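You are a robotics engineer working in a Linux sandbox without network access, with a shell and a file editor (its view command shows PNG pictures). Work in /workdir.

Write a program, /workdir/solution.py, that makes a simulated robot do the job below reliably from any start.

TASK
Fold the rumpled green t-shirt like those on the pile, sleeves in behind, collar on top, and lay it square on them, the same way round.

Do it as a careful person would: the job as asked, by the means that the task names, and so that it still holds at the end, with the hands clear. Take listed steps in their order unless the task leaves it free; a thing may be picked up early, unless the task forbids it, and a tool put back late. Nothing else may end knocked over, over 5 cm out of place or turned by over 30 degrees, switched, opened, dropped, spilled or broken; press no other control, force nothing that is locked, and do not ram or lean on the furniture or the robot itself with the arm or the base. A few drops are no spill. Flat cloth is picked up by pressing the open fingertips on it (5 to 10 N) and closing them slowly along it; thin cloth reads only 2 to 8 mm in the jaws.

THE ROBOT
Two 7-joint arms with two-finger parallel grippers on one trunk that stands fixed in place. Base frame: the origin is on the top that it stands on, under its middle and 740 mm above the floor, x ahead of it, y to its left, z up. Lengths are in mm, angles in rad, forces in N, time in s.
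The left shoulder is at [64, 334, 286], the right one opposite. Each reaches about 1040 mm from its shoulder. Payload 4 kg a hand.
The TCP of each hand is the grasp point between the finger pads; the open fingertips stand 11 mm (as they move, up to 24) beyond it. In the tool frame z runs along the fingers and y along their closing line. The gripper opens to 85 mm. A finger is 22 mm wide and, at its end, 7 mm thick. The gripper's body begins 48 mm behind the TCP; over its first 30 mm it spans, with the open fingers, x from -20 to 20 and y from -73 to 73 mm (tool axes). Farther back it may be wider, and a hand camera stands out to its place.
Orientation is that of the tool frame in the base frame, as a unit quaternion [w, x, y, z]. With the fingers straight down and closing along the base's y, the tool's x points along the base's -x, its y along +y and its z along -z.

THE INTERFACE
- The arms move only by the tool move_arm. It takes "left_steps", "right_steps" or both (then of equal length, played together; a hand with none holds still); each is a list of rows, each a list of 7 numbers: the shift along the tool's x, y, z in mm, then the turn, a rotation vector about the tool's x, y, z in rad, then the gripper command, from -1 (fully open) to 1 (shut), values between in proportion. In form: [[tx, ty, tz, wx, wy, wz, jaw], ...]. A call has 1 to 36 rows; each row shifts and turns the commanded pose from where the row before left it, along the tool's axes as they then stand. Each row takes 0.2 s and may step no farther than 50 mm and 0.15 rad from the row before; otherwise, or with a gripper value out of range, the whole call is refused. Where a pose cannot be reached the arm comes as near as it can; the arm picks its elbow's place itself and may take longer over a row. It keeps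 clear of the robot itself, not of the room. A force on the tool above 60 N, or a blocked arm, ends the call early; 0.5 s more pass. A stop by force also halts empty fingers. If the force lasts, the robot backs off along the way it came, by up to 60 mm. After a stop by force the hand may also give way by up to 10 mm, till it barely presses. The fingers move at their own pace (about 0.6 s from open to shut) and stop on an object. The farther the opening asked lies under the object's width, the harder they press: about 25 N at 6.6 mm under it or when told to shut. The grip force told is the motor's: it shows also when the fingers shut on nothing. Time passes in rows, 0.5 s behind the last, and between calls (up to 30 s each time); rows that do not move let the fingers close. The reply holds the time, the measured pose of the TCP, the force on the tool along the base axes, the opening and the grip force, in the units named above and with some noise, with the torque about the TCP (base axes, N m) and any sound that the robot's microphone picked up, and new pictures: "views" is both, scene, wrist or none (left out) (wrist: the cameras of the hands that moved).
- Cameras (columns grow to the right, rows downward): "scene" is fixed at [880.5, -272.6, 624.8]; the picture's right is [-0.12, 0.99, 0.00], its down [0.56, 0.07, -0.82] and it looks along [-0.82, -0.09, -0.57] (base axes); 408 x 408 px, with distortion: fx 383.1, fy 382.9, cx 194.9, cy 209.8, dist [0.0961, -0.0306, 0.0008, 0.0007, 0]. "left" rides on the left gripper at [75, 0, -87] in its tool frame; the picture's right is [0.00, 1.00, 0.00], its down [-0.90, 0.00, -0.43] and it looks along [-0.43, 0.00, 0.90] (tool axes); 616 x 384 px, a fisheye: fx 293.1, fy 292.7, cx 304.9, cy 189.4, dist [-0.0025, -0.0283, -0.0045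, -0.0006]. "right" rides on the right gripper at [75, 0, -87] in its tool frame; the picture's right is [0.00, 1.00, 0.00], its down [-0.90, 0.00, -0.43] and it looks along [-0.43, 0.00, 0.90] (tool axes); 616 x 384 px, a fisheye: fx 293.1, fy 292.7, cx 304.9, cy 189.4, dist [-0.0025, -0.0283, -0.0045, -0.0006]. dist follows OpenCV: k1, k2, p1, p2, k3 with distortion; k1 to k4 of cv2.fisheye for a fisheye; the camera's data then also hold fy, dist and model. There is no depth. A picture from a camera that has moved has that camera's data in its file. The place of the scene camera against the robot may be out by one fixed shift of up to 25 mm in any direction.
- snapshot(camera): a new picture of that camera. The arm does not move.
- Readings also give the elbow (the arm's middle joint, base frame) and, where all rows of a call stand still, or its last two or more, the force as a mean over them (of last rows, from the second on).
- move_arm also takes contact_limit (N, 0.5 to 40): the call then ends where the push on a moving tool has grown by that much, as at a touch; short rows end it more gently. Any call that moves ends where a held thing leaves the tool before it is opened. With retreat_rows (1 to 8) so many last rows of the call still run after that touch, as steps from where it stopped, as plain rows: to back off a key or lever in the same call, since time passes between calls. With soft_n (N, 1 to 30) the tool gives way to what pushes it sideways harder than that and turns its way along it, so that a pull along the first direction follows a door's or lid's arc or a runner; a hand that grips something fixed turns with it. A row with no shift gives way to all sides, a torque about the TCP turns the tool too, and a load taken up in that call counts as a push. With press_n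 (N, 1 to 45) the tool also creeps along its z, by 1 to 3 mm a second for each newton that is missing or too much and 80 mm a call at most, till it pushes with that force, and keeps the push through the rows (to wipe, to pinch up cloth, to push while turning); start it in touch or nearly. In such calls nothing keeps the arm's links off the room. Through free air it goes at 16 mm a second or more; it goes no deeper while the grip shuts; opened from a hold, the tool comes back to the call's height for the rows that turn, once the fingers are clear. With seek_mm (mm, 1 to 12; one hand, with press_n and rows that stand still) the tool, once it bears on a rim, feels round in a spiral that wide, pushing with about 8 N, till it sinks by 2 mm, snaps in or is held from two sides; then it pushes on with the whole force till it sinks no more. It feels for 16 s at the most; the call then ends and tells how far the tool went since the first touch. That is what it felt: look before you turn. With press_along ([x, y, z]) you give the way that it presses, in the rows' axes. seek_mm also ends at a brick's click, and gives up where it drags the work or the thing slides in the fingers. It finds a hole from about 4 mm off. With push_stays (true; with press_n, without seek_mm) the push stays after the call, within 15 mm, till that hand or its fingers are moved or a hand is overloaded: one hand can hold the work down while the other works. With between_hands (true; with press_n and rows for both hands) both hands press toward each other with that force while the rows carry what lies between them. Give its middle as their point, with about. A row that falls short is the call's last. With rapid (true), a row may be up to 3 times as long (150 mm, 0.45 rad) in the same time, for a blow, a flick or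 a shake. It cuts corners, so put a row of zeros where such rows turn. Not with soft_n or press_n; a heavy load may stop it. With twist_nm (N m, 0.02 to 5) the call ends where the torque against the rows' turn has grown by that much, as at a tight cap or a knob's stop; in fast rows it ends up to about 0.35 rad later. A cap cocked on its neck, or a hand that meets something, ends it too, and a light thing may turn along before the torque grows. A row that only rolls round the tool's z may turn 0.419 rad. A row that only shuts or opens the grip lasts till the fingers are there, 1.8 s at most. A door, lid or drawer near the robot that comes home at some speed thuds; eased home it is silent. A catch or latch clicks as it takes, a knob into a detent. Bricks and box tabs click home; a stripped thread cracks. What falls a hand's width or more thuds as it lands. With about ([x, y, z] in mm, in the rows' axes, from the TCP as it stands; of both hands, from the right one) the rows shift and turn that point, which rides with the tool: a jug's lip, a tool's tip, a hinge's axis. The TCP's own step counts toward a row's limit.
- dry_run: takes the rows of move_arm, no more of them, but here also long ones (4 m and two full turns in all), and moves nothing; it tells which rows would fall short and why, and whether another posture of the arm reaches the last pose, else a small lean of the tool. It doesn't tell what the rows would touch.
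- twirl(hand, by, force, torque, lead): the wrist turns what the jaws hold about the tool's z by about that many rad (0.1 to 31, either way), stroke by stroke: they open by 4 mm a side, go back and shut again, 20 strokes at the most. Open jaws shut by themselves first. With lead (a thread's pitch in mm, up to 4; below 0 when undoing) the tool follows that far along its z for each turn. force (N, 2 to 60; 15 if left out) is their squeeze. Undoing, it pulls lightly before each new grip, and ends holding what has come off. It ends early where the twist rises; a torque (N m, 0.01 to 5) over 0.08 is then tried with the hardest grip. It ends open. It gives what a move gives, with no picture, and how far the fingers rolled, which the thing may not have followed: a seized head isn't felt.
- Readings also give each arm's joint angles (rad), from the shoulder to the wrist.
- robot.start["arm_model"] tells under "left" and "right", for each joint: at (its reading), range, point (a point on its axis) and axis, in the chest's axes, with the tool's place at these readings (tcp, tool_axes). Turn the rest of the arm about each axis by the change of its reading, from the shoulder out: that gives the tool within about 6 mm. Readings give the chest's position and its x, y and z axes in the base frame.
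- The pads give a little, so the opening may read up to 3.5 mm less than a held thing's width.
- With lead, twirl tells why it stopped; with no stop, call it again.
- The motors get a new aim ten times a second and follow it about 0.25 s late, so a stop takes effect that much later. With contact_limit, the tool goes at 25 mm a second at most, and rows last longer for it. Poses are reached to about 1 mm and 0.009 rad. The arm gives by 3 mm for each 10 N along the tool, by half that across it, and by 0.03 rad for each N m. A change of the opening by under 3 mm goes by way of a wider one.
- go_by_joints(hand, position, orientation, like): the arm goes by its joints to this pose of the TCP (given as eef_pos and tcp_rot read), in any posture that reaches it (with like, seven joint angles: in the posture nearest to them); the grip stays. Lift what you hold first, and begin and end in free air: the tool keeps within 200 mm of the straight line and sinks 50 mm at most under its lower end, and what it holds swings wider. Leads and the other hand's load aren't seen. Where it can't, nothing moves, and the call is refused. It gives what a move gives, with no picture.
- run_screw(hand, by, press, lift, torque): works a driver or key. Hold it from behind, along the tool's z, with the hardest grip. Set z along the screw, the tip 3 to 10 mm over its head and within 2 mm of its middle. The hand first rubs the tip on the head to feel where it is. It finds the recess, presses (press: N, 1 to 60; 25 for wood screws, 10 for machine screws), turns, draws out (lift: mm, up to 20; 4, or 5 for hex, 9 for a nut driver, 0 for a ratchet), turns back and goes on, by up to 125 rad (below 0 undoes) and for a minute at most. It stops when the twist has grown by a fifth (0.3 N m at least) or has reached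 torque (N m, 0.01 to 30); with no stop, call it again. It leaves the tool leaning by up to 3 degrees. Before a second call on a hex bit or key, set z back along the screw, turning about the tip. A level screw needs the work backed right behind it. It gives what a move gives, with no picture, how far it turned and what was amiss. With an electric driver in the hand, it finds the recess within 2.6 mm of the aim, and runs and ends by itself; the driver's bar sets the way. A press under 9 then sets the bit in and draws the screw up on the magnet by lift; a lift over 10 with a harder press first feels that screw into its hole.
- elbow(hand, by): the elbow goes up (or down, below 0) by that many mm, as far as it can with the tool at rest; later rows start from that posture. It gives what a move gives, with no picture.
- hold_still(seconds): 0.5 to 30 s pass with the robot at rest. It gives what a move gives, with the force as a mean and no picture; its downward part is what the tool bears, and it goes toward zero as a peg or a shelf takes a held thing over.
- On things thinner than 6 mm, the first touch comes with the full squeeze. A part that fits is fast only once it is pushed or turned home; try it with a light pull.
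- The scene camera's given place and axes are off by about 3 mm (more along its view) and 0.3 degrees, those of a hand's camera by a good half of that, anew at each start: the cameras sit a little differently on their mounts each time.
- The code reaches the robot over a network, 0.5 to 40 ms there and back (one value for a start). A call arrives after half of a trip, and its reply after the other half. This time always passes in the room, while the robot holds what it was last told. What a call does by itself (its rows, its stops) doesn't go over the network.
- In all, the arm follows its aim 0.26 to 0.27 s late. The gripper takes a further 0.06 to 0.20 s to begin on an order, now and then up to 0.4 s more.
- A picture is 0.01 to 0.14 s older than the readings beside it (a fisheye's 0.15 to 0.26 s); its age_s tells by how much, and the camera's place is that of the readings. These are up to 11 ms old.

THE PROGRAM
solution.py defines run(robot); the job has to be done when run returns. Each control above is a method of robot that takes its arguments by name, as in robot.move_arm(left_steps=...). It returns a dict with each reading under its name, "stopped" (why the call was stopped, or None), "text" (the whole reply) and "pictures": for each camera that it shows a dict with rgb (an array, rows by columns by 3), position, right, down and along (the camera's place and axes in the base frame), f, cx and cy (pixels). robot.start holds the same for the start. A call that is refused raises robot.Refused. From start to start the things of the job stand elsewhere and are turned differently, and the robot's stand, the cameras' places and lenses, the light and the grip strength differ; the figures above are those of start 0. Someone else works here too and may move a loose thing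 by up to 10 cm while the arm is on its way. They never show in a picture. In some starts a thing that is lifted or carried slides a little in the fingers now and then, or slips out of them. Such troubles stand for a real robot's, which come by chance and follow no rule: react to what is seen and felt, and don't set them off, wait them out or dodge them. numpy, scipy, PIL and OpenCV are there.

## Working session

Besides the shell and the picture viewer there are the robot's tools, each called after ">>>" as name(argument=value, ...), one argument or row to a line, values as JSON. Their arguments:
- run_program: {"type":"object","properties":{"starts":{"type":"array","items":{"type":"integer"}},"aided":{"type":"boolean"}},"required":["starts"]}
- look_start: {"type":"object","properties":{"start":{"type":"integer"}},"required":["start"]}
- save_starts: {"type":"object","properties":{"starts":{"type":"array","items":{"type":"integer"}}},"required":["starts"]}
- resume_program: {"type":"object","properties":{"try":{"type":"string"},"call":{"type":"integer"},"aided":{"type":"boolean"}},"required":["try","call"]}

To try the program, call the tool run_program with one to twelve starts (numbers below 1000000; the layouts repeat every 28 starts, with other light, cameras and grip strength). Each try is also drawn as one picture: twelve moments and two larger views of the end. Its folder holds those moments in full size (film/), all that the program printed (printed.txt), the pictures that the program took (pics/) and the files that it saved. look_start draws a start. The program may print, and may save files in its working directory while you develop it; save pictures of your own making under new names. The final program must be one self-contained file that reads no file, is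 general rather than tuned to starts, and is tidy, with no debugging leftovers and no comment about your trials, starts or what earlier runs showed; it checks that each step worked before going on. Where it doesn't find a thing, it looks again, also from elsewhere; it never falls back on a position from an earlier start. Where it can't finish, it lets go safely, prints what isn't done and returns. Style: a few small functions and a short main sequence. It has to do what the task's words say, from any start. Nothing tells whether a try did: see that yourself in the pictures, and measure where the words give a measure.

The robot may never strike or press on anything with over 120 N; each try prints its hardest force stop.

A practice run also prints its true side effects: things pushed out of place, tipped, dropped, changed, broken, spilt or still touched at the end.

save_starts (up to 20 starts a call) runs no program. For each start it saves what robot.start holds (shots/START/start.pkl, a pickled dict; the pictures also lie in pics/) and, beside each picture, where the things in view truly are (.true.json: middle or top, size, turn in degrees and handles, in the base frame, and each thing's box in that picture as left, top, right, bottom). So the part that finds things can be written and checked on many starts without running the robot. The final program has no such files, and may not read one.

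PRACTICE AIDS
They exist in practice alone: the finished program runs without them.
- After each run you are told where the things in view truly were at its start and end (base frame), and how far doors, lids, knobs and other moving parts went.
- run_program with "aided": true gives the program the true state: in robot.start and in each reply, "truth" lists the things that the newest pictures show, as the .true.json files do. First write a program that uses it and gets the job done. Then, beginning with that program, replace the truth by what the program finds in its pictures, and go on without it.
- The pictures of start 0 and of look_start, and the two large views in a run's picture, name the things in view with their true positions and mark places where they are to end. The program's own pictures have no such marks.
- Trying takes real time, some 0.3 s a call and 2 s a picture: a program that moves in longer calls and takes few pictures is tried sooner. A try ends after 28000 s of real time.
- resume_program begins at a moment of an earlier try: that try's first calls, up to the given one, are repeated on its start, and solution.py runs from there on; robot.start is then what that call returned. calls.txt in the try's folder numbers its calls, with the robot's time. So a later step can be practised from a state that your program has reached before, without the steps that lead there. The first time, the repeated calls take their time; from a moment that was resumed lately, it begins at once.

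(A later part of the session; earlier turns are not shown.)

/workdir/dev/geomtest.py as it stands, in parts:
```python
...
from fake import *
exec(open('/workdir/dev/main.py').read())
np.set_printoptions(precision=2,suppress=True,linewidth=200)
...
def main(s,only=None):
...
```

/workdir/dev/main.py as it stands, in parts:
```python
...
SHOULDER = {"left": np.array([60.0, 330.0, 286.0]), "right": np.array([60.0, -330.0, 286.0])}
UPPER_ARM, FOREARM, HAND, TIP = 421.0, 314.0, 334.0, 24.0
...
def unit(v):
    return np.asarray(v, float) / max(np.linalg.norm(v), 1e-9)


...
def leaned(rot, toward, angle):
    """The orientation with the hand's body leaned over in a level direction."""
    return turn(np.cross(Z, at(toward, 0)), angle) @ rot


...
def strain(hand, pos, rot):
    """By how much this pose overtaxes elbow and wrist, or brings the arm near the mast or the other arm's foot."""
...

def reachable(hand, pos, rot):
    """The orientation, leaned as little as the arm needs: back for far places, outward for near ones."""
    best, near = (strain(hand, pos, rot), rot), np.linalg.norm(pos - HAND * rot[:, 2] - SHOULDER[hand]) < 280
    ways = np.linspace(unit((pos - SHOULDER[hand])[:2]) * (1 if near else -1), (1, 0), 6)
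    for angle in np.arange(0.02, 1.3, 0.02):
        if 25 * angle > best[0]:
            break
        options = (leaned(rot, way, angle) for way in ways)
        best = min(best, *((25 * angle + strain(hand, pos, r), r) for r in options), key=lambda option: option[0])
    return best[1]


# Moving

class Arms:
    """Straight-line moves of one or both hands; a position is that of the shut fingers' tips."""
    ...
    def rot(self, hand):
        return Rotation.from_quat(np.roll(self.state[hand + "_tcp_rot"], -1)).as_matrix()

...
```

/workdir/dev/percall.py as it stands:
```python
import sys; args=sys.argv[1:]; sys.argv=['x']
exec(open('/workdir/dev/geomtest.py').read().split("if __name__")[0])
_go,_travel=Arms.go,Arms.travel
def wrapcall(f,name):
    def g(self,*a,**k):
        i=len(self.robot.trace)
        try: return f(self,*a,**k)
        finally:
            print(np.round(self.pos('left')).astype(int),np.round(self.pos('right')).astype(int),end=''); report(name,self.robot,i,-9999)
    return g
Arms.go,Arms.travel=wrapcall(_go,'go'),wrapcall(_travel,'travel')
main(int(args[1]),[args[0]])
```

```bash
cd /workdir && python3 - <<'E'
s=open('dev/main.py').read()
i=s.index('def reachable('); j=s.index('# Moving')
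s=s[:i]+'''def reachable(hand, pos, rot):
    """The orientation, leaned as little as the arm needs: back for far places, forward for near ones."""
    best, near = (strain(hand, pos, rot), rot), np.linalg.norm(pos - HAND * rot[:, 2] - SHOULDER[hand]) < 280
    ways = np.linspace(unit((pos - SHOULDER[hand])[:2]) * (1 if near else -1), (1, 0), 6)
    for angle in np.arange(0.02, 1.3, 0.02):
        if 25 * angle > best[0]:
            break
        for way in ways:
            option = leaned(rot, way, angle)
            cost = 25 * angle * (1 + near * abs(way[1])) + strain(hand, pos, option)
            best = (cost, option) if cost < best[0] else best
    return best[1]


'''+s[j:]
open('dev/main.py','w').write(s)
E
python3 dev/geomtest.py 4 24 1 17| cut -c1-140 & python3 dev/percall.py pile 3 | tail -18 | cut -c1-190; wait
```

```text
[440  86 400] [ 440 -214  400]  go              n  2 arm  300 fore-fore  cam  244 wall 9642 el pole  329 own  458 ex  217 q6 1.88 L q3 0.0 q7 -0.5..-0.5  R q3 0.0 q7 -0.3..-0.3
[440 368 400] [440   0 400]  travel          n 16 arm  300 fore-fore  cam  244 wall 9642 el pole  309 own  444 ex  169 q6 1.88 L q3 0.0 q7 -0.5..0.1  R q3 0.0 q7 -0.7..-0.3
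[440 368 400] [440   0 400]  go              n  2 arm  372 hand-hand  cam  314 wall 9739 el pole  309 own  444 ex  169 q6 1.87 L q3 0.0 q7 0.1..0.1  R q3 0.0 q7 -0.7..-0.7
[177  20 110] [323  22 110]  travel          n 16 arm  131 hand-hand  cam   18 wall 9739 el pole  151 own  296 ex   91 q6 1.87 L q3 0.0 q7 -1.5..0.1  R q3 0.0 q7 -0.9..-0.7
[177  20  11] [323  22  11]  go              n  3 arm  170 hand-hand  cam   18 wall 9820 el pole  149 own  279 ex   97 q6 1.05 L q3 0.2 q7 -1.6..-1.5  R q3 0.0 q7 -0.9..-0.9
[177 -12   9] [323 -10   9]  go              n 13 arm  170 hand-hand  cam   18 wall 9834 el pole  137 own  279 ex  100 q6 0.89 L q3 0.2 q7 -1.6..-1.6  R q3 0.0 q7 -0.9..-0.9
[285  86 425] [415  32 425]  go              n 13 arm  161 hand-hand  cam    8 wall 9738 el pole  140 own  318 ex   54 q6 1.87 L q3 0.1 q7 -1.6..-0.5  R q3 0.1 q7 -1.1..-0.8
[364 419 440] [304 291 440]  go              n 13 arm  146 fore-hand  cam    8 wall 9752 el pole  163 own  356 ex   11 q6 1.92 L q3 1.4 q7 -0.3..2.6  R q3 0.3 q7 -2.8..-1.3
[273 462 436] [214 334 436]  go              n  9 arm  153 fore-hand  cam   50 wall 9868 el pole  118 own  357 ex   -1 q6 1.90 L q3 1.4 q7 2.3..2.6  R q3 0.3 q7 -2.8..-2.8
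[457 376 232] [398 248 232]  go              n 12 arm  107 fore-hand  cam   15 wall 9889 el pole  122 own  340 ex    3 q6 1.84 L q3 1.5 q7 2.3..2.7  R q3 0.3 q7 -2.8..-2.7
[287 455  66] [227 327  66]  go              n 10 arm  110 up-fore    cam   15 wall 9900 el pole  130 own  239 ex  230 q6 1.39 L q3 1.2 q7 2.8..3.1  R q3 0.3 q7 -2.7..-2.7
[287 455  66] [227 327  66]  go              n  2 arm  115 up-fore    cam   20 wall 9955 el pole  130 own  239 ex  245 q6 1.02 L q3 0.7 q7 3.1..3.1  R q3 0.2 q7 -2.7..-2.7
[246 474 112] [187 346 112]  go              n  3 arm  116 up-fore    cam   16 wall 9939 el pole  140 own  218 ex  227 q6 1.09 L q3 0.9 q7 2.8..3.0  R q3 0.2 q7 -2.8..-2.8
[337 432 172] [277 304 172]  go              n  3 arm  129 up-fore    cam   17 wall 9925 el pole  138 own  239 ex  163 q6 1.27 L q3 0.9 q7 2.8..2.8  R q3 0.3 q7 -2.8..-2.7
[337 432 172] [440   0 400]  travel          n  8 arm  149 up-fore    cam   20 wall 9740 el pole  138 own  276 ex  163 q6 1.82 L q3 0.9 q7 2.8..2.8  R q3 0.3 q7 -2.7..-0.7
[440 368 400] [440   0 400]  travel          n 16 arm  372 hand-hand  cam  297 wall 9739 el pole  298 own  276 ex  163 q6 1.87 L q3 0.9 q7 0.1..2.8  R q3 0.0 q7 -0.7..-0.7
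[440 368 400] [440   0 400]  go              n  2 arm  372 hand-hand  cam  314 wall 9739 el pole  309 own  444 ex  169 q6 1.87 L q3 0.0 q7 0.1..0.1  R q3 0.0 q7 -0.7..-0.7
  pile            n159 arm  107 fore-hand  cam    8 wall  113 el pole  118 own  218 ex   -1 q6 1.92 L q3 1.5 q7 -1.6..3.1  R q3 0.3 q7 -2.8..-0.3
4 (143, 523, 21) 387 -420 -60.0
  survey          n 30 arm  326 fore-fore  cam  224 wall   13 el pole  153 own  224 ex  120 q6 1.84 L q3 0.4 q7 -0.1..2.3  R q3 1.8 q7 -2.3.
  drag_out        n 98 arm  159 up-hand    cam  244 wall    9 el pole  139 own  338 ex  139 q6 1.90 L q3 0.0 q7 -0.5..0.0  R q3 0.5 q7 -1.6.
  drag_back       n 95 arm  159 up-hand    cam  244 wall   58 el pole  201 own  174 ex  139 q6 1.90 L q3 0.0 q7 -0.5..0.0  R q3 0.4 q7 -1.5.
  open_out        n 81 arm  299 hand-hand  cam  242 wall   28 el pole  266 own  158 ex   60 q6 1.88 L q3 0.2 q7 -0.5..0.3  R q3 0.3 q7 -0.3.
  shift           n 83 arm  300 fore-fore  cam  189 wall   42 el pole  126 own  131 ex   70 q6 1.88 L q3 0.1 q7 -1.3..0.3  R q3 0.2 q7 -0.3.
  turn_over       n 81 arm  221 hand-fore  cam  123 wall   32 el pole  118 own  130 ex   69 q6 1.88 L q3 0.1 q7 -1.3..1.1  R q3 0.1 q7 -0.3.
  near            n 82 arm  250 hand-hand  cam  128 wall   26 el pole  104 own  130 ex   69 q6 1.88 L q3 0.1 q7 -0.5..0.9  R q3 0.2 q7 -0.3.
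  far             n 67 arm  289 hand-hand  cam  126 wall   35 el pole  101 own  141 ex   42 q6 1.88 L q3 0.4 q7 -0.5..0.8  R q3 0.2 q7 -0.3.
  pile            n170 arm  122 base-hand  cam    8 wall   35 el pole  105 own  180 ex -145 q6 2.04 L q3 2.1 q7 -2.0..2.6  R q3 0.2 q7 -2.5.
  back            n 97 arm  220 hand-hand  cam  146 wall   41 el pole  231 own  184 ex    8 q6 1.91 L q3 0.9 q7 -1.0..1.2  R q3 0.0 q7 -0.7.
24 (241, 527, 28) 437 -420 -60.0
  survey          n 30 arm  360 fore-fore  cam  236 wall   13 el pole  151 own  239 ex  121 q6 1.84 L q3 0.3 q7 -0.1..2.4  R q3 1.8 q7 -2.3.
  drag_out        n 98 arm  199 up-fore    cam  244 wall   22 el pole  145 own  371 ex  139 q6 1.88 L q3 0.0 q7 -0.5..0.0  R q3 0.4 q7 -1.4.
  drag_back       n 95 arm  199 up-fore    cam  244 wall   50 el pole  219 own  208 ex  139 q6 1.88 L q3 0.0 q7 -0.5..0.0  R q3 0.3 q7 -1.4.
  open_out        n 82 arm  300 fore-fore  cam  244 wall   29 el pole  269 own  158 ex  102 q6 1.88 L q3 0.2 q7 -0.5..0.2  R q3 0.2 q7 -0.9.
  shift           n 84 arm  300 fore-fore  cam  189 wall   56 el pole  134 own  135 ex   72 q6 1.88 L q3 0.1 q7 -1.2..0.3  R q3 0.2 q7 -0.8.
  turn_over       n 81 arm  226 hand-hand  cam  124 wall   42 el pole  114 own  132 ex   70 q6 1.88 L q3 0.0 q7 -1.2..1.1  R q3 0.1 q7 -0.3.
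  near            n 81 arm  254 hand-hand  cam  132 wall   34 el pole  123 own  132 ex   70 q6 1.88 L q3 0.1 q7 -0.5..1.0  R q3 0.2 q7 -0.3.
  far             n 68 arm  300 fore-fore  cam  127 wall   35 el pole  105 own  141 ex   50 q6 1.88 L q3 0.3 q7 -0.5..0.9  R q3 0.1 q7 -0.3.
  pile            n164 arm  144 hand-hand  cam    9 wall   35 el pole  110 own  176 ex -136 q6 2.04 L q3 1.7 q7 -1.7..1.4  R q3 0.2 q7 -2.4.
  back            n 96 arm  224 hand-hand  cam  157 wall   41 el pole  253 own  216 ex   49 q6 1.89 L q3 0.6 q7 -0.9..0.8  R q3 0.0 q7 -0.7.
1 (310, 429, 10) 487 -420 -60.0
  survey          n 31 arm  366 fore-fore  cam  238 wall   33 wr pole  287 own  400 ex  126 q6 1.84 L q3 0.3 q7 -0.1..2.4  R q3 1.1 q7 -2.6.
  drag_out        n 97 arm  242 up-fore    cam  244 wall   35 el pole  189 own  356 ex  139 q6 1.88 L q3 0.0 q7 -0.5..0.0  R q3 0.3 q7 -1.3.
  drag_back       n 95 arm  242 up-fore    cam  244 wall   51 el pole  231 own  250 ex  139 q6 1.88 L q3 0.0 q7 -0.5..0.0  R q3 0.2 q7 -1.3.
  open_out        n 83 arm  300 fore-fore  cam  244 wall   28 el pole  206 own  163 ex  106 q6 1.88 L q3 0.3 q7 -0.6..0.0  R q3 0.1 q7 -0.3.
  shift           n 84 arm  295 hand-hand  cam  185 wall   47 el pole  172 own  158 ex   72 q6 1.88 L q3 0.3 q7 -0.8..0.2  R q3 0.2 q7 -0.3.
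  turn_over       n 81 arm  246 hand-hand  cam  133 wall   47 el pole  168 own  138 ex   72 q6 1.88 L q3 0.3 q7 -0.8..1.2  R q3 0.1 q7 -0.3.
  near            n 82 arm  275 hand-hand  cam  151 wall   36 el pole  167 own  138 ex   81 q6 1.88 L q3 0.1 q7 -0.5..1.1  R q3 0.1 q7 -0.3.
  far             n 68 arm  300 fore-fore  cam  126 wall   36 el pole  136 own  145 ex   72 q6 1.88 L q3 0.3 q7 -0.5..1.0  R q3 0.1 q7 -0.3.
  pile            n160 arm  159 hand-hand  cam    8 wall   36 el pole  148 own  193 ex  -71 q6 2.03 L q3 1.6 q7 -1.4..1.2  R q3 0.2 q7 -2.6.
  back            n 94 arm  226 hand-hand  cam  165 wall   41 el pole  269 own  260 ex   77 q6 1.88 L q3 0.4 q7 -0.9..0.4  R q3 0.0 q7 -0.7.
17 (340, 76, -6) 487 -770 -328.0
  survey          n 30 arm  346 fore-fore  cam  241 wall  183 wr pole  266 own  395 ex  120 q6 1.84 L q3 0.3 q7 -0.1..2.1  R q3 0.5 q7 -2.3.
  drag_out        n 95 arm  320 hand-hand  cam  262 wall  111 tc pole  276 own  226 ex  165 q6 1.89 L q3 0.0 q7 -0.9..0.0  R q3 0.5 q7 -1.2.
  drag_back       n 95 arm  320 hand-hand  cam  262 wall   80 wr pole  276 own  302 ex  165 q6 1.88 L q3 0.0 q7 -0.9..0.0  R q3 0.5 q7 -1.1.
  open_out        n 82 arm  224 hand-base  cam  262 wall   58 wr pole  116 own  239 ex   94 q6 1.87 L q3 0.1 q7 -1.2..0.0  R q3 0.5 q7 0.4..
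  shift           n 84 arm  189 hand-base  cam  192 wall  125 wr pole  105 own  165 ex   86 q6 1.85 L q3 0.1 q7 -1.2..-0.6  R q3 0.2 q7 0.4.
  turn_over       n 81 arm  178 hand-base  cam  158 wall  151 wr pole  105 own  165 ex   86 q6 1.87 L q3 0.1 q7 -1.1..0.8  R q3 0.2 q7 0.4..
  near            n 82 arm  181 hand-base  cam  158 wall  122 wr pole  108 own  195 ex   96 q6 1.84 L q3 0.0 q7 -0.9..0.8  R q3 0.0 q7 0.4..
  far             n 70 arm  172 hand-base  cam  126 wall  125 wr pole   95 own  215 ex   87 q6 1.83 L q3 0.2 q7 -0.9..0.7  R q3 0.4 q7 0.4..
  pile            n154 arm  131 fore-fore  cam   11 wall  145 wr pole  103 own  221 ex   21 q6 1.89 L q3 0.2 q7 -1.6..1.5  R q3 0.4 q7 -2.7.
  back            n 91 arm  256 hand-up    cam  244 wall  100 wr pole  213 own  378 ex  160 q6 1.89 L q3 0.0 q7 -1.1..-0.6  R q3 0.0 q7 -0.2
```

```bash
cd /workdir && cat dev/mk.sh && cat dev/short.py && cat dev/dbg.py && wc -l dev/main.py
```

```text
#!/bin/bash
cd /workdir; cat dev/main.py dev/dbg.py "$@" > solution.py; python3 -c "import runpy; runpy.run_path('solution.py')" && echo ok

MOST_STEPS = 13
_lies_square = lies_square
def lies_square(arms, table):
    global MOST_STEPS
    MOST_STEPS = 0
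    ok = _lies_square(arms, table); print('SQUARE', ok); return ok


# ---- development hooks ----
import time as _time, os as _os, pickle as _pickle, traceback as _tb
np.set_printoptions(precision=1, suppress=True, linewidth=200)
_START = int(_os.path.basename(_os.getcwd()).split('start')[-1]) if 'start' in _os.path.basename(_os.getcwd()) else -1
class _Spy:
    def __init__(self, robot):
        self._r = robot; self.start = robot.start; self.Refused = robot.Refused; self.log = open('moves.txt', 'w'); self.n = 0; self.clock = robot.start['clock']
    def __getattr__(self, name):
        def call(**kw):
            t = _time.time()
            if name == 'move_arm' and 'views' not in kw:
                st = _D.get('step')
                if 'contact_limit' in kw: kw['views'] = 'scene'
                elif st == 'lay_on_pile' and (kw.get('left_steps') or [[0]])[-1][-1] > -0.9: kw['views'] = 'both'
                elif st == 'fold_far_side' and 'press_n' not in kw and (kw.get('left_steps') or [[0]])[-1][-1] > 0.9: kw['views'] = 'both'
            try:
                s = getattr(self._r, name)(**kw)
            except self._r.Refused as e:
                self.n += 1; print('  REFUSED', self.n, name, kw.get('hand'), kw.get('position'), e); raise
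            self.n += 1; self.clock = s.get('clock', self.clock)
            if name != 'snapshot':
                hs = [h for h in HANDS if h + '_steps' in kw or kw.get('hand') == h]
                line = '%d %s %s rt%.0f t%.1f %s ' % (self.n, name[:5], len(kw.get('left_steps', kw.get('right_steps', []))), _time.time() - t, s['clock'], 'STOP ' + s['stopped'][:70] if s['stopped'] else '')
                line += ' '.join('%s %s w%.1f F%s q%s e%s' % (h[0], np.round(s[h + '_eef_pos']).astype(int), s[h + '_gripper_width'], np.array(s[h + '_ft_force']), np.array(s[h + '_joint angles']), np.round(s[h + '_elbow']).astype(int)) for h in hs)
                for l in s['text'].splitlines():
                    if 'out of reach' in l or 'sound' in l or 'heard' in l or 'slip' in l:
                        line += '\n   ! ' + l; print('  !', self.n, l)
                if max([np.linalg.norm(s[h + '_ft_force'][:2]) for h in HANDS]) > 7: print('  FORCE', self.n, [np.array(s[h + '_ft_force']) for h in HANDS])
                if s['stopped'] and 'as much as was asked' not in s['stopped']: print('  STOP', self.n, s['stopped'])
                self.log.write(line + '\n'); self.log.flush()
            return s
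        return call
_D = dict(n=0, im=None, spy=None, name='')
def _px(p):
    return np.rint((np.asarray(p)[..., 1::-1] - CORNER[::-1]) / CELL * 2).astype(np.int32)
def _save():
    im, cy = _D['im'], _D['cy']
    c = int((cy - CORNER[1]) / CELL * 2); c = min(max(c, 380), im.shape[1] - 380)
    cv2.imwrite(_D['name'], im[80:660, c - 380:c + 380, ::-1])
def _new(view, name, cy):
    _D['n'] += 1
    _D.update(im=cv2.resize(view.rgb, None, fx=2, fy=2, interpolation=cv2.INTER_CUBIC), name='v%02d_%s.png' % (_D['n'], name), cy=cy)
_Shirt_init = Shirt.__init__
def _shirt_init(self, view, patch, folds, front=999):
    _Shirt_init(self, view, patch, folds, front)
    _new(view, 'shirt%d' % folds, GRID[patch].mean(0)[1])
    for p in _px(self.origin + self.outline @ axes(self.angle)): cv2.circle(_D['im'], tuple(map(int, p)), 1, (255, 0, 255), -1)
    _save()
    print('[%d] %s %.0fk miss %.1f/%.0f/%.0f ang %.0f print %d' % (_D['spy'].n, _D['name'][:-4], area(patch) / 1000, self.miss, self.side_miss, self.hem_miss, np.degrees(self.angle), len(self.print) * 4), end='')
Shirt.__init__ = _shirt_init
_packets = packets
def packets(view):
    ps = _packets(view); keep = dict(_D)
    if _D.get('quiet'): return ps
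    _new(view, 'pile', ps[0].middle[1] if ps else 300)
    for p in ps:
        cv2.polylines(_D['im'], [_px(cv2.boxPoints(cv2.minAreaRect(GRID[p.patch].astype(np.float32))))], True, (255, 0, 255), 1)
        print('[%d] %s' % (_D['spy'].n, _D['name'][:-4]), p.middle, 'out %.1f' % np.degrees(angle_of(-p.toward_collar)), p.size, 'print', p.print.mean(0), len(p.print) * 4)
    _save(); keep['n'] = _D['n']; _D.update(keep)
    return ps
_find_shirt = find_shirt
def find_shirt(arms, table):
    _D['quiet'] = True; was = table.pile.middle
    try: return _find_shirt(arms, table)
    finally:
        _D['quiet'] = False
        if np.linalg.norm(table.pile.middle - was) > 15: print('  pile followed to', table.pile.middle, table.pile.size)
_pinch = pinch
def pinch(arms, grips, *a, **k):
    if _D['im'] is not None:
        for h, g in grips.items():
            cv2.arrowedLine(_D['im'], tuple(map(int, _px(g.point - (0 if g.tilt else g.way * g.opening / 2)))), tuple(map(int, _px(g.point + g.way * g.opening * (1 if g.tilt else .5)))), (255, 0, 0) if h == 'left' else (0, 128, 255), 2)
        _save()
    try:
        return _pinch(arms, grips, *a, **k)
    finally:
        print('', ' '.join('%s(%.0f,%.0f) w%.1f' % (h[0], *g.point, arms.width(h)) for h, g in grips.items()))
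_pas = press_and_shut
def press_and_shut(arms, grips, level, apart, force):
    if force == 10: print(' AGAIN', {h: arms.width(h) for h in HANDS}, list(grips), end='')
    _pas(arms, grips, level, apart, force)
    if apart: print(' w', [arms.width(h) for h in HANDS], end='')
_next_step = next_step
def next_step(*a):
    s = _next_step(*a); _D['step'] = s[0].__name__; print('  ->', _D['step'], end=''); return s
_run = run
def run(robot):
    _D['spy'] = _Spy(robot)
    try:
        _run(_D['spy'])
    except Exception:
        print(_tb.format_exc()[-700:])
784 dev/main.py
```

```bash
cd /workdir && sed -n 1,420p dev/main.py
```

```text
"""Spread a rumpled t-shirt, fold it like those on the pile and lay it on them."""
from collections import namedtuple
from contextlib import suppress
from itertools import permutations

import cv2
import numpy as np
from scipy import ndimage
from scipy.spatial.transform import Rotation

HANDS = ("left", "right")
SIDE = {"left": 1, "right": -1}
SHOULDER = {"left": np.array([60.0, 330.0, 286.0]), "right": np.array([60.0, -330.0, 286.0])}
UPPER_ARM, FOREARM, HAND, TIP = 421.0, 314.0, 334.0, 24.0
CAMERA = np.array([75.0, 0.0, -120.0])
EASY_CAMERA = {"left": -0.7, "right": 0.5}
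X, Y, Z = np.eye(3)

CELL = 2.0
CORNER = np.array([-100.0, -900.0])
GRID = CORNER + CELL * np.stack(np.mgrid[:400, :900], -1)

# The shirt's outline, measured along it from the hem and across it from its middle.
HALF_OUTLINE = np.array([(0, 160), (268, 154), (260, 190), (338, 240), (378, 192), (404, 138), (434, 51)], float)
SHIRT_LENGTH, PRINT_PLACE = 434.0, (305.0, 0.0)
PILE_HEIGHT, PILE_SIZE = 42.0, (185.0, 218.0)
APART = 0.13
MOST_STEPS = 40

Packet = namedtuple("Packet", "middle toward_collar size patch print")


class Grip(namedtuple("Grip", "point way opening tilt")):
    """The fingers close along `way`; with a tilt the inner one stays on `point` and the outer one sweeps an edge in."""

    @property
    def start(self):
        return self.point + self.way * (self.opening / 2 if self.tilt else 0)

    def within(self, front):
        """The grip, drawn back until both fingers stand on the table."""
        over = self.start[0] + self.opening / 2 * self.way[0] + 4 - front
        return self._replace(point=self.point - max(over, 0) * X[:2])


class Trouble(Exception):
    """A step did not work; the hands let go and the shirt is looked at anew."""


# Geometry

def unit(v):
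    return np.asarray(v, float) / max(np.linalg.norm(v), 1e-9)


def at(xy, z):
    return np.array([xy[0], xy[1], z], float)


def turn(axis, angle):
    return Rotation.from_rotvec(unit(axis) * angle).as_matrix()


def heading(angle):
    return np.array([np.cos(angle), np.sin(angle)])


def angle_of(v):
    return np.arctan2(v[1], v[0])


def wrap(angle):
    return (angle + np.pi) % (2 * np.pi) - np.pi


def farthest(points, origin):
    return points[np.argmax(np.linalg.norm(points - origin, axis=1))]


def down(camera=0.0):
    """Fingers straight down, with the hand camera standing out toward this heading."""
    return turn(Z, camera) @ np.diag([1.0, -1.0, -1.0])


def easy_camera(hand, way):
    """Of the two headings of the hand camera with which the fingers close along `way`, the one that suits the wrist."""
    return EASY_CAMERA[hand] + wrap(2 * (angle_of(way) + np.pi / 2 - EASY_CAMERA[hand])) / 2


def leaned(rot, toward, angle):
    """The orientation with the hand's body leaned over in a level direction."""
    return turn(np.cross(Z, at(toward, 0)), angle) @ rot


def posture(hand, pos, rot):
    """The joint angles for this pose with the elbow straight over the line from shoulder to wrist."""
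    v = pos - HAND * rot[:, 2] - SHOULDER[hand]
    bend = np.arccos(np.clip((v @ v - UPPER_ARM ** 2 - FOREARM ** 2) / (2 * UPPER_ARM * FOREARM), -1, 1))
    pitch = np.arctan2(np.hypot(*v[:2]), v[2]) - np.arctan2(FOREARM * np.sin(bend), UPPER_ARM + FOREARM * np.cos(bend))
    wrist = (turn(Z, angle_of(v)) @ turn(Y, pitch + bend)).T @ rot @ turn(Z, np.pi)
    roll, flex, spin = Rotation.from_matrix(wrist).as_euler("ZYZ")
    if abs(roll) > np.pi / 2:
        roll, flex, spin = wrap(roll + np.pi), -flex, wrap(spin + np.pi)
    return np.array([-SIDE[hand] * angle_of(v), pitch, 0, bend, SIDE[hand] * roll, flex, SIDE[hand] * spin])


def strain(hand, pos, rot):
    """By how much this pose overtaxes elbow and wrist, or brings the arm near the mast or the other arm's foot."""
    wrist, foot = pos - HAND * rot[:, 2], SHOULDER[hand] * (1, -1, 1)
    arm = np.vstack([np.linspace(SHOULDER[hand], wrist, 16), np.linspace(wrist, pos - 130 * rot[:, 2], 6)])
    reach, camera = np.linalg.norm(wrist - SHOULDER[hand]), pos + rot @ CAMERA - foot
    return np.clip([3 * (reach - 724), 3 * (270 - reach), 500 * (abs(posture(hand, pos, rot)[5]) - 1.9),
                    105 - np.hypot(*arm.T[:2]).min(), 135 - np.hypot(*(arm - foot).T[:2]).min(),
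                    118 - np.linalg.norm(np.maximum(camera, (-999, -999, 0)))], 0, None).sum()


def x_off_feet(y, room):
    """The least x at which a place at this y has that much room from both arms' feet."""
    x, side = SHOULDER["left"][:2]
    return x + np.sqrt(np.clip(room ** 2 - (np.abs(y) - side) ** 2, 0, None)) - 999 * (np.abs(np.abs(y) - side) > room)


def reachable(hand, pos, rot):
    """The orientation, leaned as little as the arm needs: back for far places, forward for near ones."""
    best, near = (strain(hand, pos, rot), rot), np.linalg.norm(pos - HAND * rot[:, 2] - SHOULDER[hand]) < 280
    ways = np.linspace(unit((pos - SHOULDER[hand])[:2]) * (1 if near else -1), (1, 0), 6)
    for angle in np.arange(0.02, 1.3, 0.02):
        if 25 * angle > best[0]:
            break
        for way in ways:
            option = leaned(rot, way, angle)
            cost = 25 * angle * (1 + near * abs(way[1])) + strain(hand, pos, option)
            best = (cost, option) if cost < best[0] else best
    return best[1]


# Moving

class Arms:
    """Straight-line moves of one or both hands; a position is that of the shut fingers' tips."""

    def __init__(self, robot):
        self.robot = robot
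        self.state = robot.start
        self.opening = {h: 85.0 for h in HANDS}
        self.wish = {h: self.rot(h) for h in HANDS}

    def pos(self, hand):
        return np.array(self.state[hand + "_eef_pos"], float) + TIP * self.rot(hand)[:, 2]

    def rot(self, hand):
        return Rotation.from_quat(np.roll(self.state[hand + "_tcp_rot"], -1)).as_matrix()

    def width(self, hand):
        return self.state[hand + "_gripper_width"]

    def holding(self):
        return [h for h in HANDS if self.opening[h] == 0 and self.width(h) > 0.8]

    def pose_for(self, hand, pos):
        """The pose here that is nearest to the wished orientation, without winding the last joint to its end."""
        pos = np.array([max(pos[0], x_off_feet(pos[1], 102)), pos[1], pos[2]])
        rot, now = reachable(hand, pos, self.wish[hand]), self.state[hand + "_joint angles"][6]
        spin = now + wrap(posture(hand, pos, rot)[6] - now)
        return pos, rot @ turn(Z, SIDE[hand] * (np.clip(spin, -2.85, 2.85) - spin))

    def rows(self, legs, hold):
        """The rows for these legs. Each maps hands to (position, orientation, opening); None stays as it is."""
        hands = [h for h in HANDS if any(h in leg for leg in legs)]
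        now = {h: (self.pos(h), self.rot(h), self.opening[h]) for h in hands}
        rows = {h: [] for h in hands}
        for leg in legs:
            goal, count = dict(now), leg.get("rows", 1)
            for h in set(leg) & set(HANDS):
                pos, rot, opening = (*leg[h], None, None)[:3]
                self.wish[h] = self.wish[h] if rot is None else rot
                self.opening[h] = self.opening[h] if opening is None else opening
                pose = now[h][:2] if pos is None else self.pose_for(h, pos)
                goal[h] = (*pose, self.opening[h])
                count = max(count, np.linalg.norm(pose[0] - now[h][0]) / leg.get("step", 46),
                            Rotation.from_matrix(now[h][1].T @ pose[1]).magnitude() / 0.148)
            count = int(np.ceil(count))
            for h in hands:
                (p, r, w), (q, s, v) = now[h], goal[h]
                spin = Rotation.from_matrix(r.T @ s).as_rotvec() / count
                swing = TIP * (Z - Rotation.from_rotvec(spin).apply(Z))
                for i in range(count):
                    shift = (r @ Rotation.from_rotvec(spin * i).as_matrix()).T @ (q - p) / count + swing
                    rows[h].append([*shift, *spin, 1 - 2 * (w + (v - w) * (i + 1) / count) / 85])
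            now = goal
        return {h: np.array(rows[h] + [[0] * 6 + rows[h][-1][6:]] * hold) for h in hands}

    def go(self, *legs, hold=0, **options):
        """Plays the legs; a stop that was not asked for is trouble."""
        rows = self.rows(legs, hold)
        for i in range(0, max(map(len, rows.values())), 36):
            self.state = self.robot.move_arm(**{h + "_steps": r[i:i + 36].tolist() for h, r in rows.items()}, **options)
            if "contact_limit" in options:
                break
            if self.state["stopped"] or "out of reach" in self.state["text"]:
                raise Trouble(self.state["stopped"] or "a place was out of reach")

    def carry(self, *legs, **options):
        """Like go, and checks that the cloth is still in the fingers."""
        self.go(*legs, **options)
        if len(self.holding()) < sum(self.opening[h] == 0 for h in HANDS):
            raise Trouble("the cloth slipped out of the fingers")

    def travel(self, poses):
        """Takes the empty hands through free air to these (position, orientation), by their joints."""
        def room(order):
            first, second = order[0], order[-1]
            return min(np.linalg.norm(np.linspace(self.pos(a), poses[a][0], 20)[:, :2] - b[:2], axis=1).min()
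                       for a, b in ((first, self.pos(second)), (second, poses[first][0])))

        for order in sorted(permutations(poses), key=room, reverse=True):
            try:
                for hand in order:
                    pos, self.wish[hand] = np.array(poses[hand][0], float), poses[hand][1]
                    rot = reachable(hand, pos, self.wish[hand])
                    self.state = self.robot.go_by_joints(
                        hand=hand, position=(pos - TIP * rot[:, 2]).tolist(), like=posture(hand, pos, rot).tolist(),
                        orientation=np.roll(Rotation.from_matrix(rot).as_quat(), 1).tolist())
                    if self.state["stopped"]:
                        raise Trouble(self.state["stopped"])
                return
            except self.robot.Refused:
                continue
        raise Trouble("the arms are in each other's way")


def press_and_shut(arms, grips, level, apart, force):
    """Presses the open fingers on the cloth and closes them slowly."""
    arms.go({h: (at(g.start, level + 50), None, g.opening) for h, g in grips.items()},
            {h: (at(g.start, level + 5 + g.tilt * g.opening / 2 + 11 * apart),) for h, g in grips.items()})
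    shut = {h: (arms.pos(h) + at(g.point - g.start, -g.tilt * g.opening / 4), None, 0) for h, g in grips.items()}
    arms.go({**{h: (None,) for h in grips}, "rows": 4}, {**shut, "rows": 8}, hold=1, press_n=force)


def pinch(arms, grips, apart=0.0, level=0.0, least=0.8):
    """Pinches up cloth that is at least this thick; `apart` leans the hands away from each other."""
    middle = np.mean([grip.point for grip in grips.values()], axis=0)
    rots = {h: leaned(down(easy_camera(h, g.way)), g.way, g.tilt) for h, g in grips.items()}
    arms.travel({h: (at(g.start, level + 110), leaned(rots[h], g.point - middle, apart)) for h, g in grips.items()})
    for force in (8, 10):
        press_and_shut(arms, grips, level, apart, force)
        grips = {h: g for h, g in grips.items() if arms.width(h) < least}
        if not grips:
            return
        arms.go({h: (None, None, 20) for h in grips}, hold=1)
        arms.go({h: (arms.pos(h) + 35 * Z,) for h in grips})
    raise Trouble("the fingers caught too little cloth")


def release(arms, wipe):
    """Opens the fingers, strokes the held end down and lifts the hands."""
    hands = [h for h in HANDS if arms.opening[h] == 0]
    arms.go({h: (None, None, 26) for h in hands}, hold=1)
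    arms.go({h: (arms.pos(h) + at(wipe, 6),) for h in hands}, {h: (arms.pos(h) + at(wipe, 90),) for h in hands})


# Seeing

def pixels(picture, points):
    """Where points of the base frame lie in a hand camera's picture, and whether they can be seen."""
    d = points - picture["position"]
    x, y, z = d @ picture["right"], d @ picture["down"], d @ picture["along"]
    r = np.hypot(x, y) + 1e-9
    theta = np.arctan2(r, z)
    scale = theta * np.polyval([*picture["dist"][3::-1], 1], theta ** 2) / r
    x, y = x * scale, y * scale
    u, v = picture["f"] * x + picture["cx"], picture["fy"] * y + picture["cy"]
    rows, cols = picture["rgb"].shape[:2]
    fingers = ((y > 0.09) & (np.abs(x) > 0.29)) | (y > 0.53)
    seen = (theta < 1.0) & (u > 1) & (u < cols - 2) & (v > 1) & (v < rows - 2) & ~fingers
    return u.astype(np.float32), v.astype(np.float32), seen


class View:
    """The plane at height z seen from above, each cell taken from the nearest camera that shows it."""

    def __init__(self, pictures, z=5.0):
        points = np.dstack([GRID, np.full(GRID.shape[:2], z)])
        self.rgb = np.zeros(points.shape, np.uint8)
        nearest = np.full(points.shape[:2], np.inf)
        for picture in pictures:
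            u, v, seen = pixels(picture, points)
            distance = np.linalg.norm(points - picture["position"], axis=-1)
            take = seen & (distance < nearest)
            self.rgb[take] = cv2.remap(np.ascontiguousarray(picture["rgb"]), u, v, cv2.INTER_LINEAR)[take]
            nearest[take] = distance[take]
        self.seen = np.isfinite(nearest)
        r, g, b = np.moveaxis(np.log(cv2.GaussianBlur(self.rgb, (0, 0), 0.7) + 6.0), -1, 0)
        self.yellow = 2 * g - r - b
        green = ndimage.binary_opening((g - r > 0.1) & (g - b > 0.03) & self.seen)
        if not green.any():
            raise Trouble("no green cloth is in view")
        self.pale = ndimage.binary_opening((np.minimum(r, b) > np.median(g[green]) - 0.05) & (g - r > -0.12) & ~green)
        self.cloth = ndimage.binary_fill_holes(ndimage.binary_closing(green, iterations=2))

    def patches(self, without=False):
        """The pieces of green cloth, largest first."""
        labels, count = ndimage.label(self.cloth & ~np.asarray(without))
        found = [labels == i for i in range(1, count + 1) if area(labels == i) > 8000]
        return sorted(found, key=area, reverse=True)


def area(patch):
    return np.count_nonzero(patch) * CELL ** 2


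def sample(image, points):
    cells = np.clip(np.rint((points - CORNER) / CELL).astype(int), 0, np.array(image.shape[:2]) - 1)
    return image[cells[..., 0], cells[..., 1]]


def depth_in(patch):
    """How far each cell lies inside the patch's rim; below zero outside."""
    return CELL * (ndimage.distance_transform_edt(patch) - ndimage.distance_transform_edt(~patch))


def resampled(polygon, step):
    closed = np.vstack([polygon, polygon[:1]])
    run_ = np.r_[0, np.cumsum(np.linalg.norm(np.diff(closed, axis=0), axis=1))]
    return np.stack([np.interp(np.arange(0, run_[-1], step), run_, closed[:, i]) for i in (0, 1)], -1)


def rim(patch):
    """Evenly spaced points around a patch."""
    contour = max(cv2.findContours(patch.astype(np.uint8), cv2.RETR_EXTERNAL, cv2.CHAIN_APPROX_NONE)[0], key=len)
    return resampled(ndimage.gaussian_filter1d(CORNER + CELL * contour[:, 0, ::-1], 1.0, axis=0, mode="wrap"), 2.0)


def first_rise(profile, places):
    """The place at which the table's colour first gives way to a yellower one."""
    known = np.isfinite(profile)
    profile, places = ndimage.median_filter(profile[known], 5), places[known]
    rise = np.array([profile[i + 2:i + 12].min() - np.median(profile[i - 12:i - 2]) for i in range(12, len(profile) - 12)])
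    if not len(rise) or rise.max() < 0.1:
        raise Trouble("the table's edges are not in view")
    first = np.argmax(rise > max(0.1, 0.5 * rise.max()))
    return places[12 + first + int(np.argmax(np.gradient(profile)[12 + first:24 + first]))]


def table_edges(view):
    """The x of the table's front edge and the y of the wall at its right end."""
    bare = np.ma.array(view.yellow, mask=~view.seen | ndimage.binary_dilation(view.cloth, iterations=8))
    x, y = GRID[:, 0, 0], GRID[0, :, 1]
    front = first_rise(np.ma.median(bare[x > 250][:, np.abs(y - 50) < 300], axis=1).filled(np.nan), x[x > 250])
    rows = bare[(x > 180) & (x < front - 10)][:, y < -250]
    return front, first_rise(np.ma.median(rows, axis=0).filled(np.nan)[::-1], y[y < -250][::-1])


def print_on(view, patch):
    """The cells of the pale print that lie within a patch's hull."""
    hull = np.zeros(patch.shape, np.uint8)
    cv2.fillConvexPoly(hull, cv2.convexHull(np.argwhere(patch)[:, ::-1].astype(np.int32)), 1)
    return view.pale & ndimage.binary_erosion(hull, iterations=8)


def packets(view):
    """The folded shirts in view that lie print up, the one that shows most of its print first."""
    found = []
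    for patch in view.patches():
        pale = GRID[print_on(view, patch)]
        if 25000 < area(patch) < 70000 and len(pale) * CELL ** 2 > 400:
            middle, size, degrees = cv2.minAreaRect(GRID[patch].astype(np.float32))
            along = heading(np.radians(degrees) + (np.pi / 2 if size[0] < size[1] else 0))
            along *= np.sign((middle - pale.mean(0)) @ along) or 1
            found.append(Packet(np.array(middle), along, np.sort(size), patch, pale))
    return sorted(found, key=lambda packet: -len(packet.print))


def outline(folds):
    """The outline of the shirt with none, the near one or both of its sides folded in."""
    points = np.vstack([HALF_OUTLINE, HALF_OUTLINE[::-1] * (1, -1)])
    points[:, 1] = np.clip(points[:, 1], -90 if folds > 0 else -999, 90 if folds > 1 else 999)
    return resampled(points, 12.0)


def axes(angle):
    """The directions along and across a shirt; across is away from the robot when the collar is to its left."""
    return np.array([heading(angle), heading(angle - np.pi / 2)])


class Shirt:
    """The shirt as it lies: its patch, and the pose in which its outline best follows the patch's rim."""

    def __init__(self, view, patch, folds, front):
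        self.patch, self.rim, self.depth, self.front = patch, rim(patch), depth_in(patch), front
        self.print = GRID[view.pale & patch & (self.depth > 12)]
        self.face_up = len(self.print) * CELL ** 2 > 800
        self.misses = np.minimum(np.abs(self.depth), 20) + 0.1 * np.clip(self.depth, 0, 100)
        self.misses[(GRID[..., 0] > front) & (self.misses > 12)] = 12
        self.outline = outline(folds)
        angles = np.pi / 2 + np.arange(-0.6, 0.61, 0.1) if folds else np.arange(0, 6.28, 0.1)
        coarse = sorted((self.fit(GRID[patch].mean(0), a, 96, 8) for a in angles), key=lambda c: c[0])[:6]
        fine = (self.fit(p, a + d, 10, 2) for _, a, p in coarse for d in np.arange(-0.06, 0.07, 0.015))
        self.miss, self.angle, centre = min(fine, key=lambda c: c[0])
        self.along, self.across = axes(self.angle)
        self.origin = centre - self.outline.mean(0) @ axes(self.angle)
        places = self.origin + self.outline @ axes(self.angle)
        v, u = self.outline.T
        misses = np.minimum(np.abs(sample(self.depth, places)), np.where(places[:, 0] < front, 40, 8))
        self.side_miss, self.hem_miss = misses[(u > 30) & (v > 30)].mean(), misses[(v < 5) & (u > -90)].mean()

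    def fit(self, centre, angle, reach, step):
        middle = self.outline.mean(0)
        shifts = centre + np.stack(np.mgrid[-reach:reach + 1:step, -reach:reach + 1:step], -1).reshape(-1, 2)
        costs = sample(self.misses, shifts[:, None] + (self.outline - middle) @ axes(angle)).mean(1)
        if self.face_up:
            off = np.linalg.norm(shifts + (PRINT_PLACE - middle) @ axes(angle) - self.print.mean(0), axis=1)
            costs += 0.05 * np.clip(off - 35, 0, 200)
        return costs.min(), angle, shifts[costs.argmin()]

    def lies_ready(self):
        """Whether it lies spread and face up, with its collar to the robot's left."""
        spread = self.side_miss < 9 and self.hem_miss < 16 and area(self.patch) > 115000
        return spread and self.face_up and self.along[1] > 0.9
```

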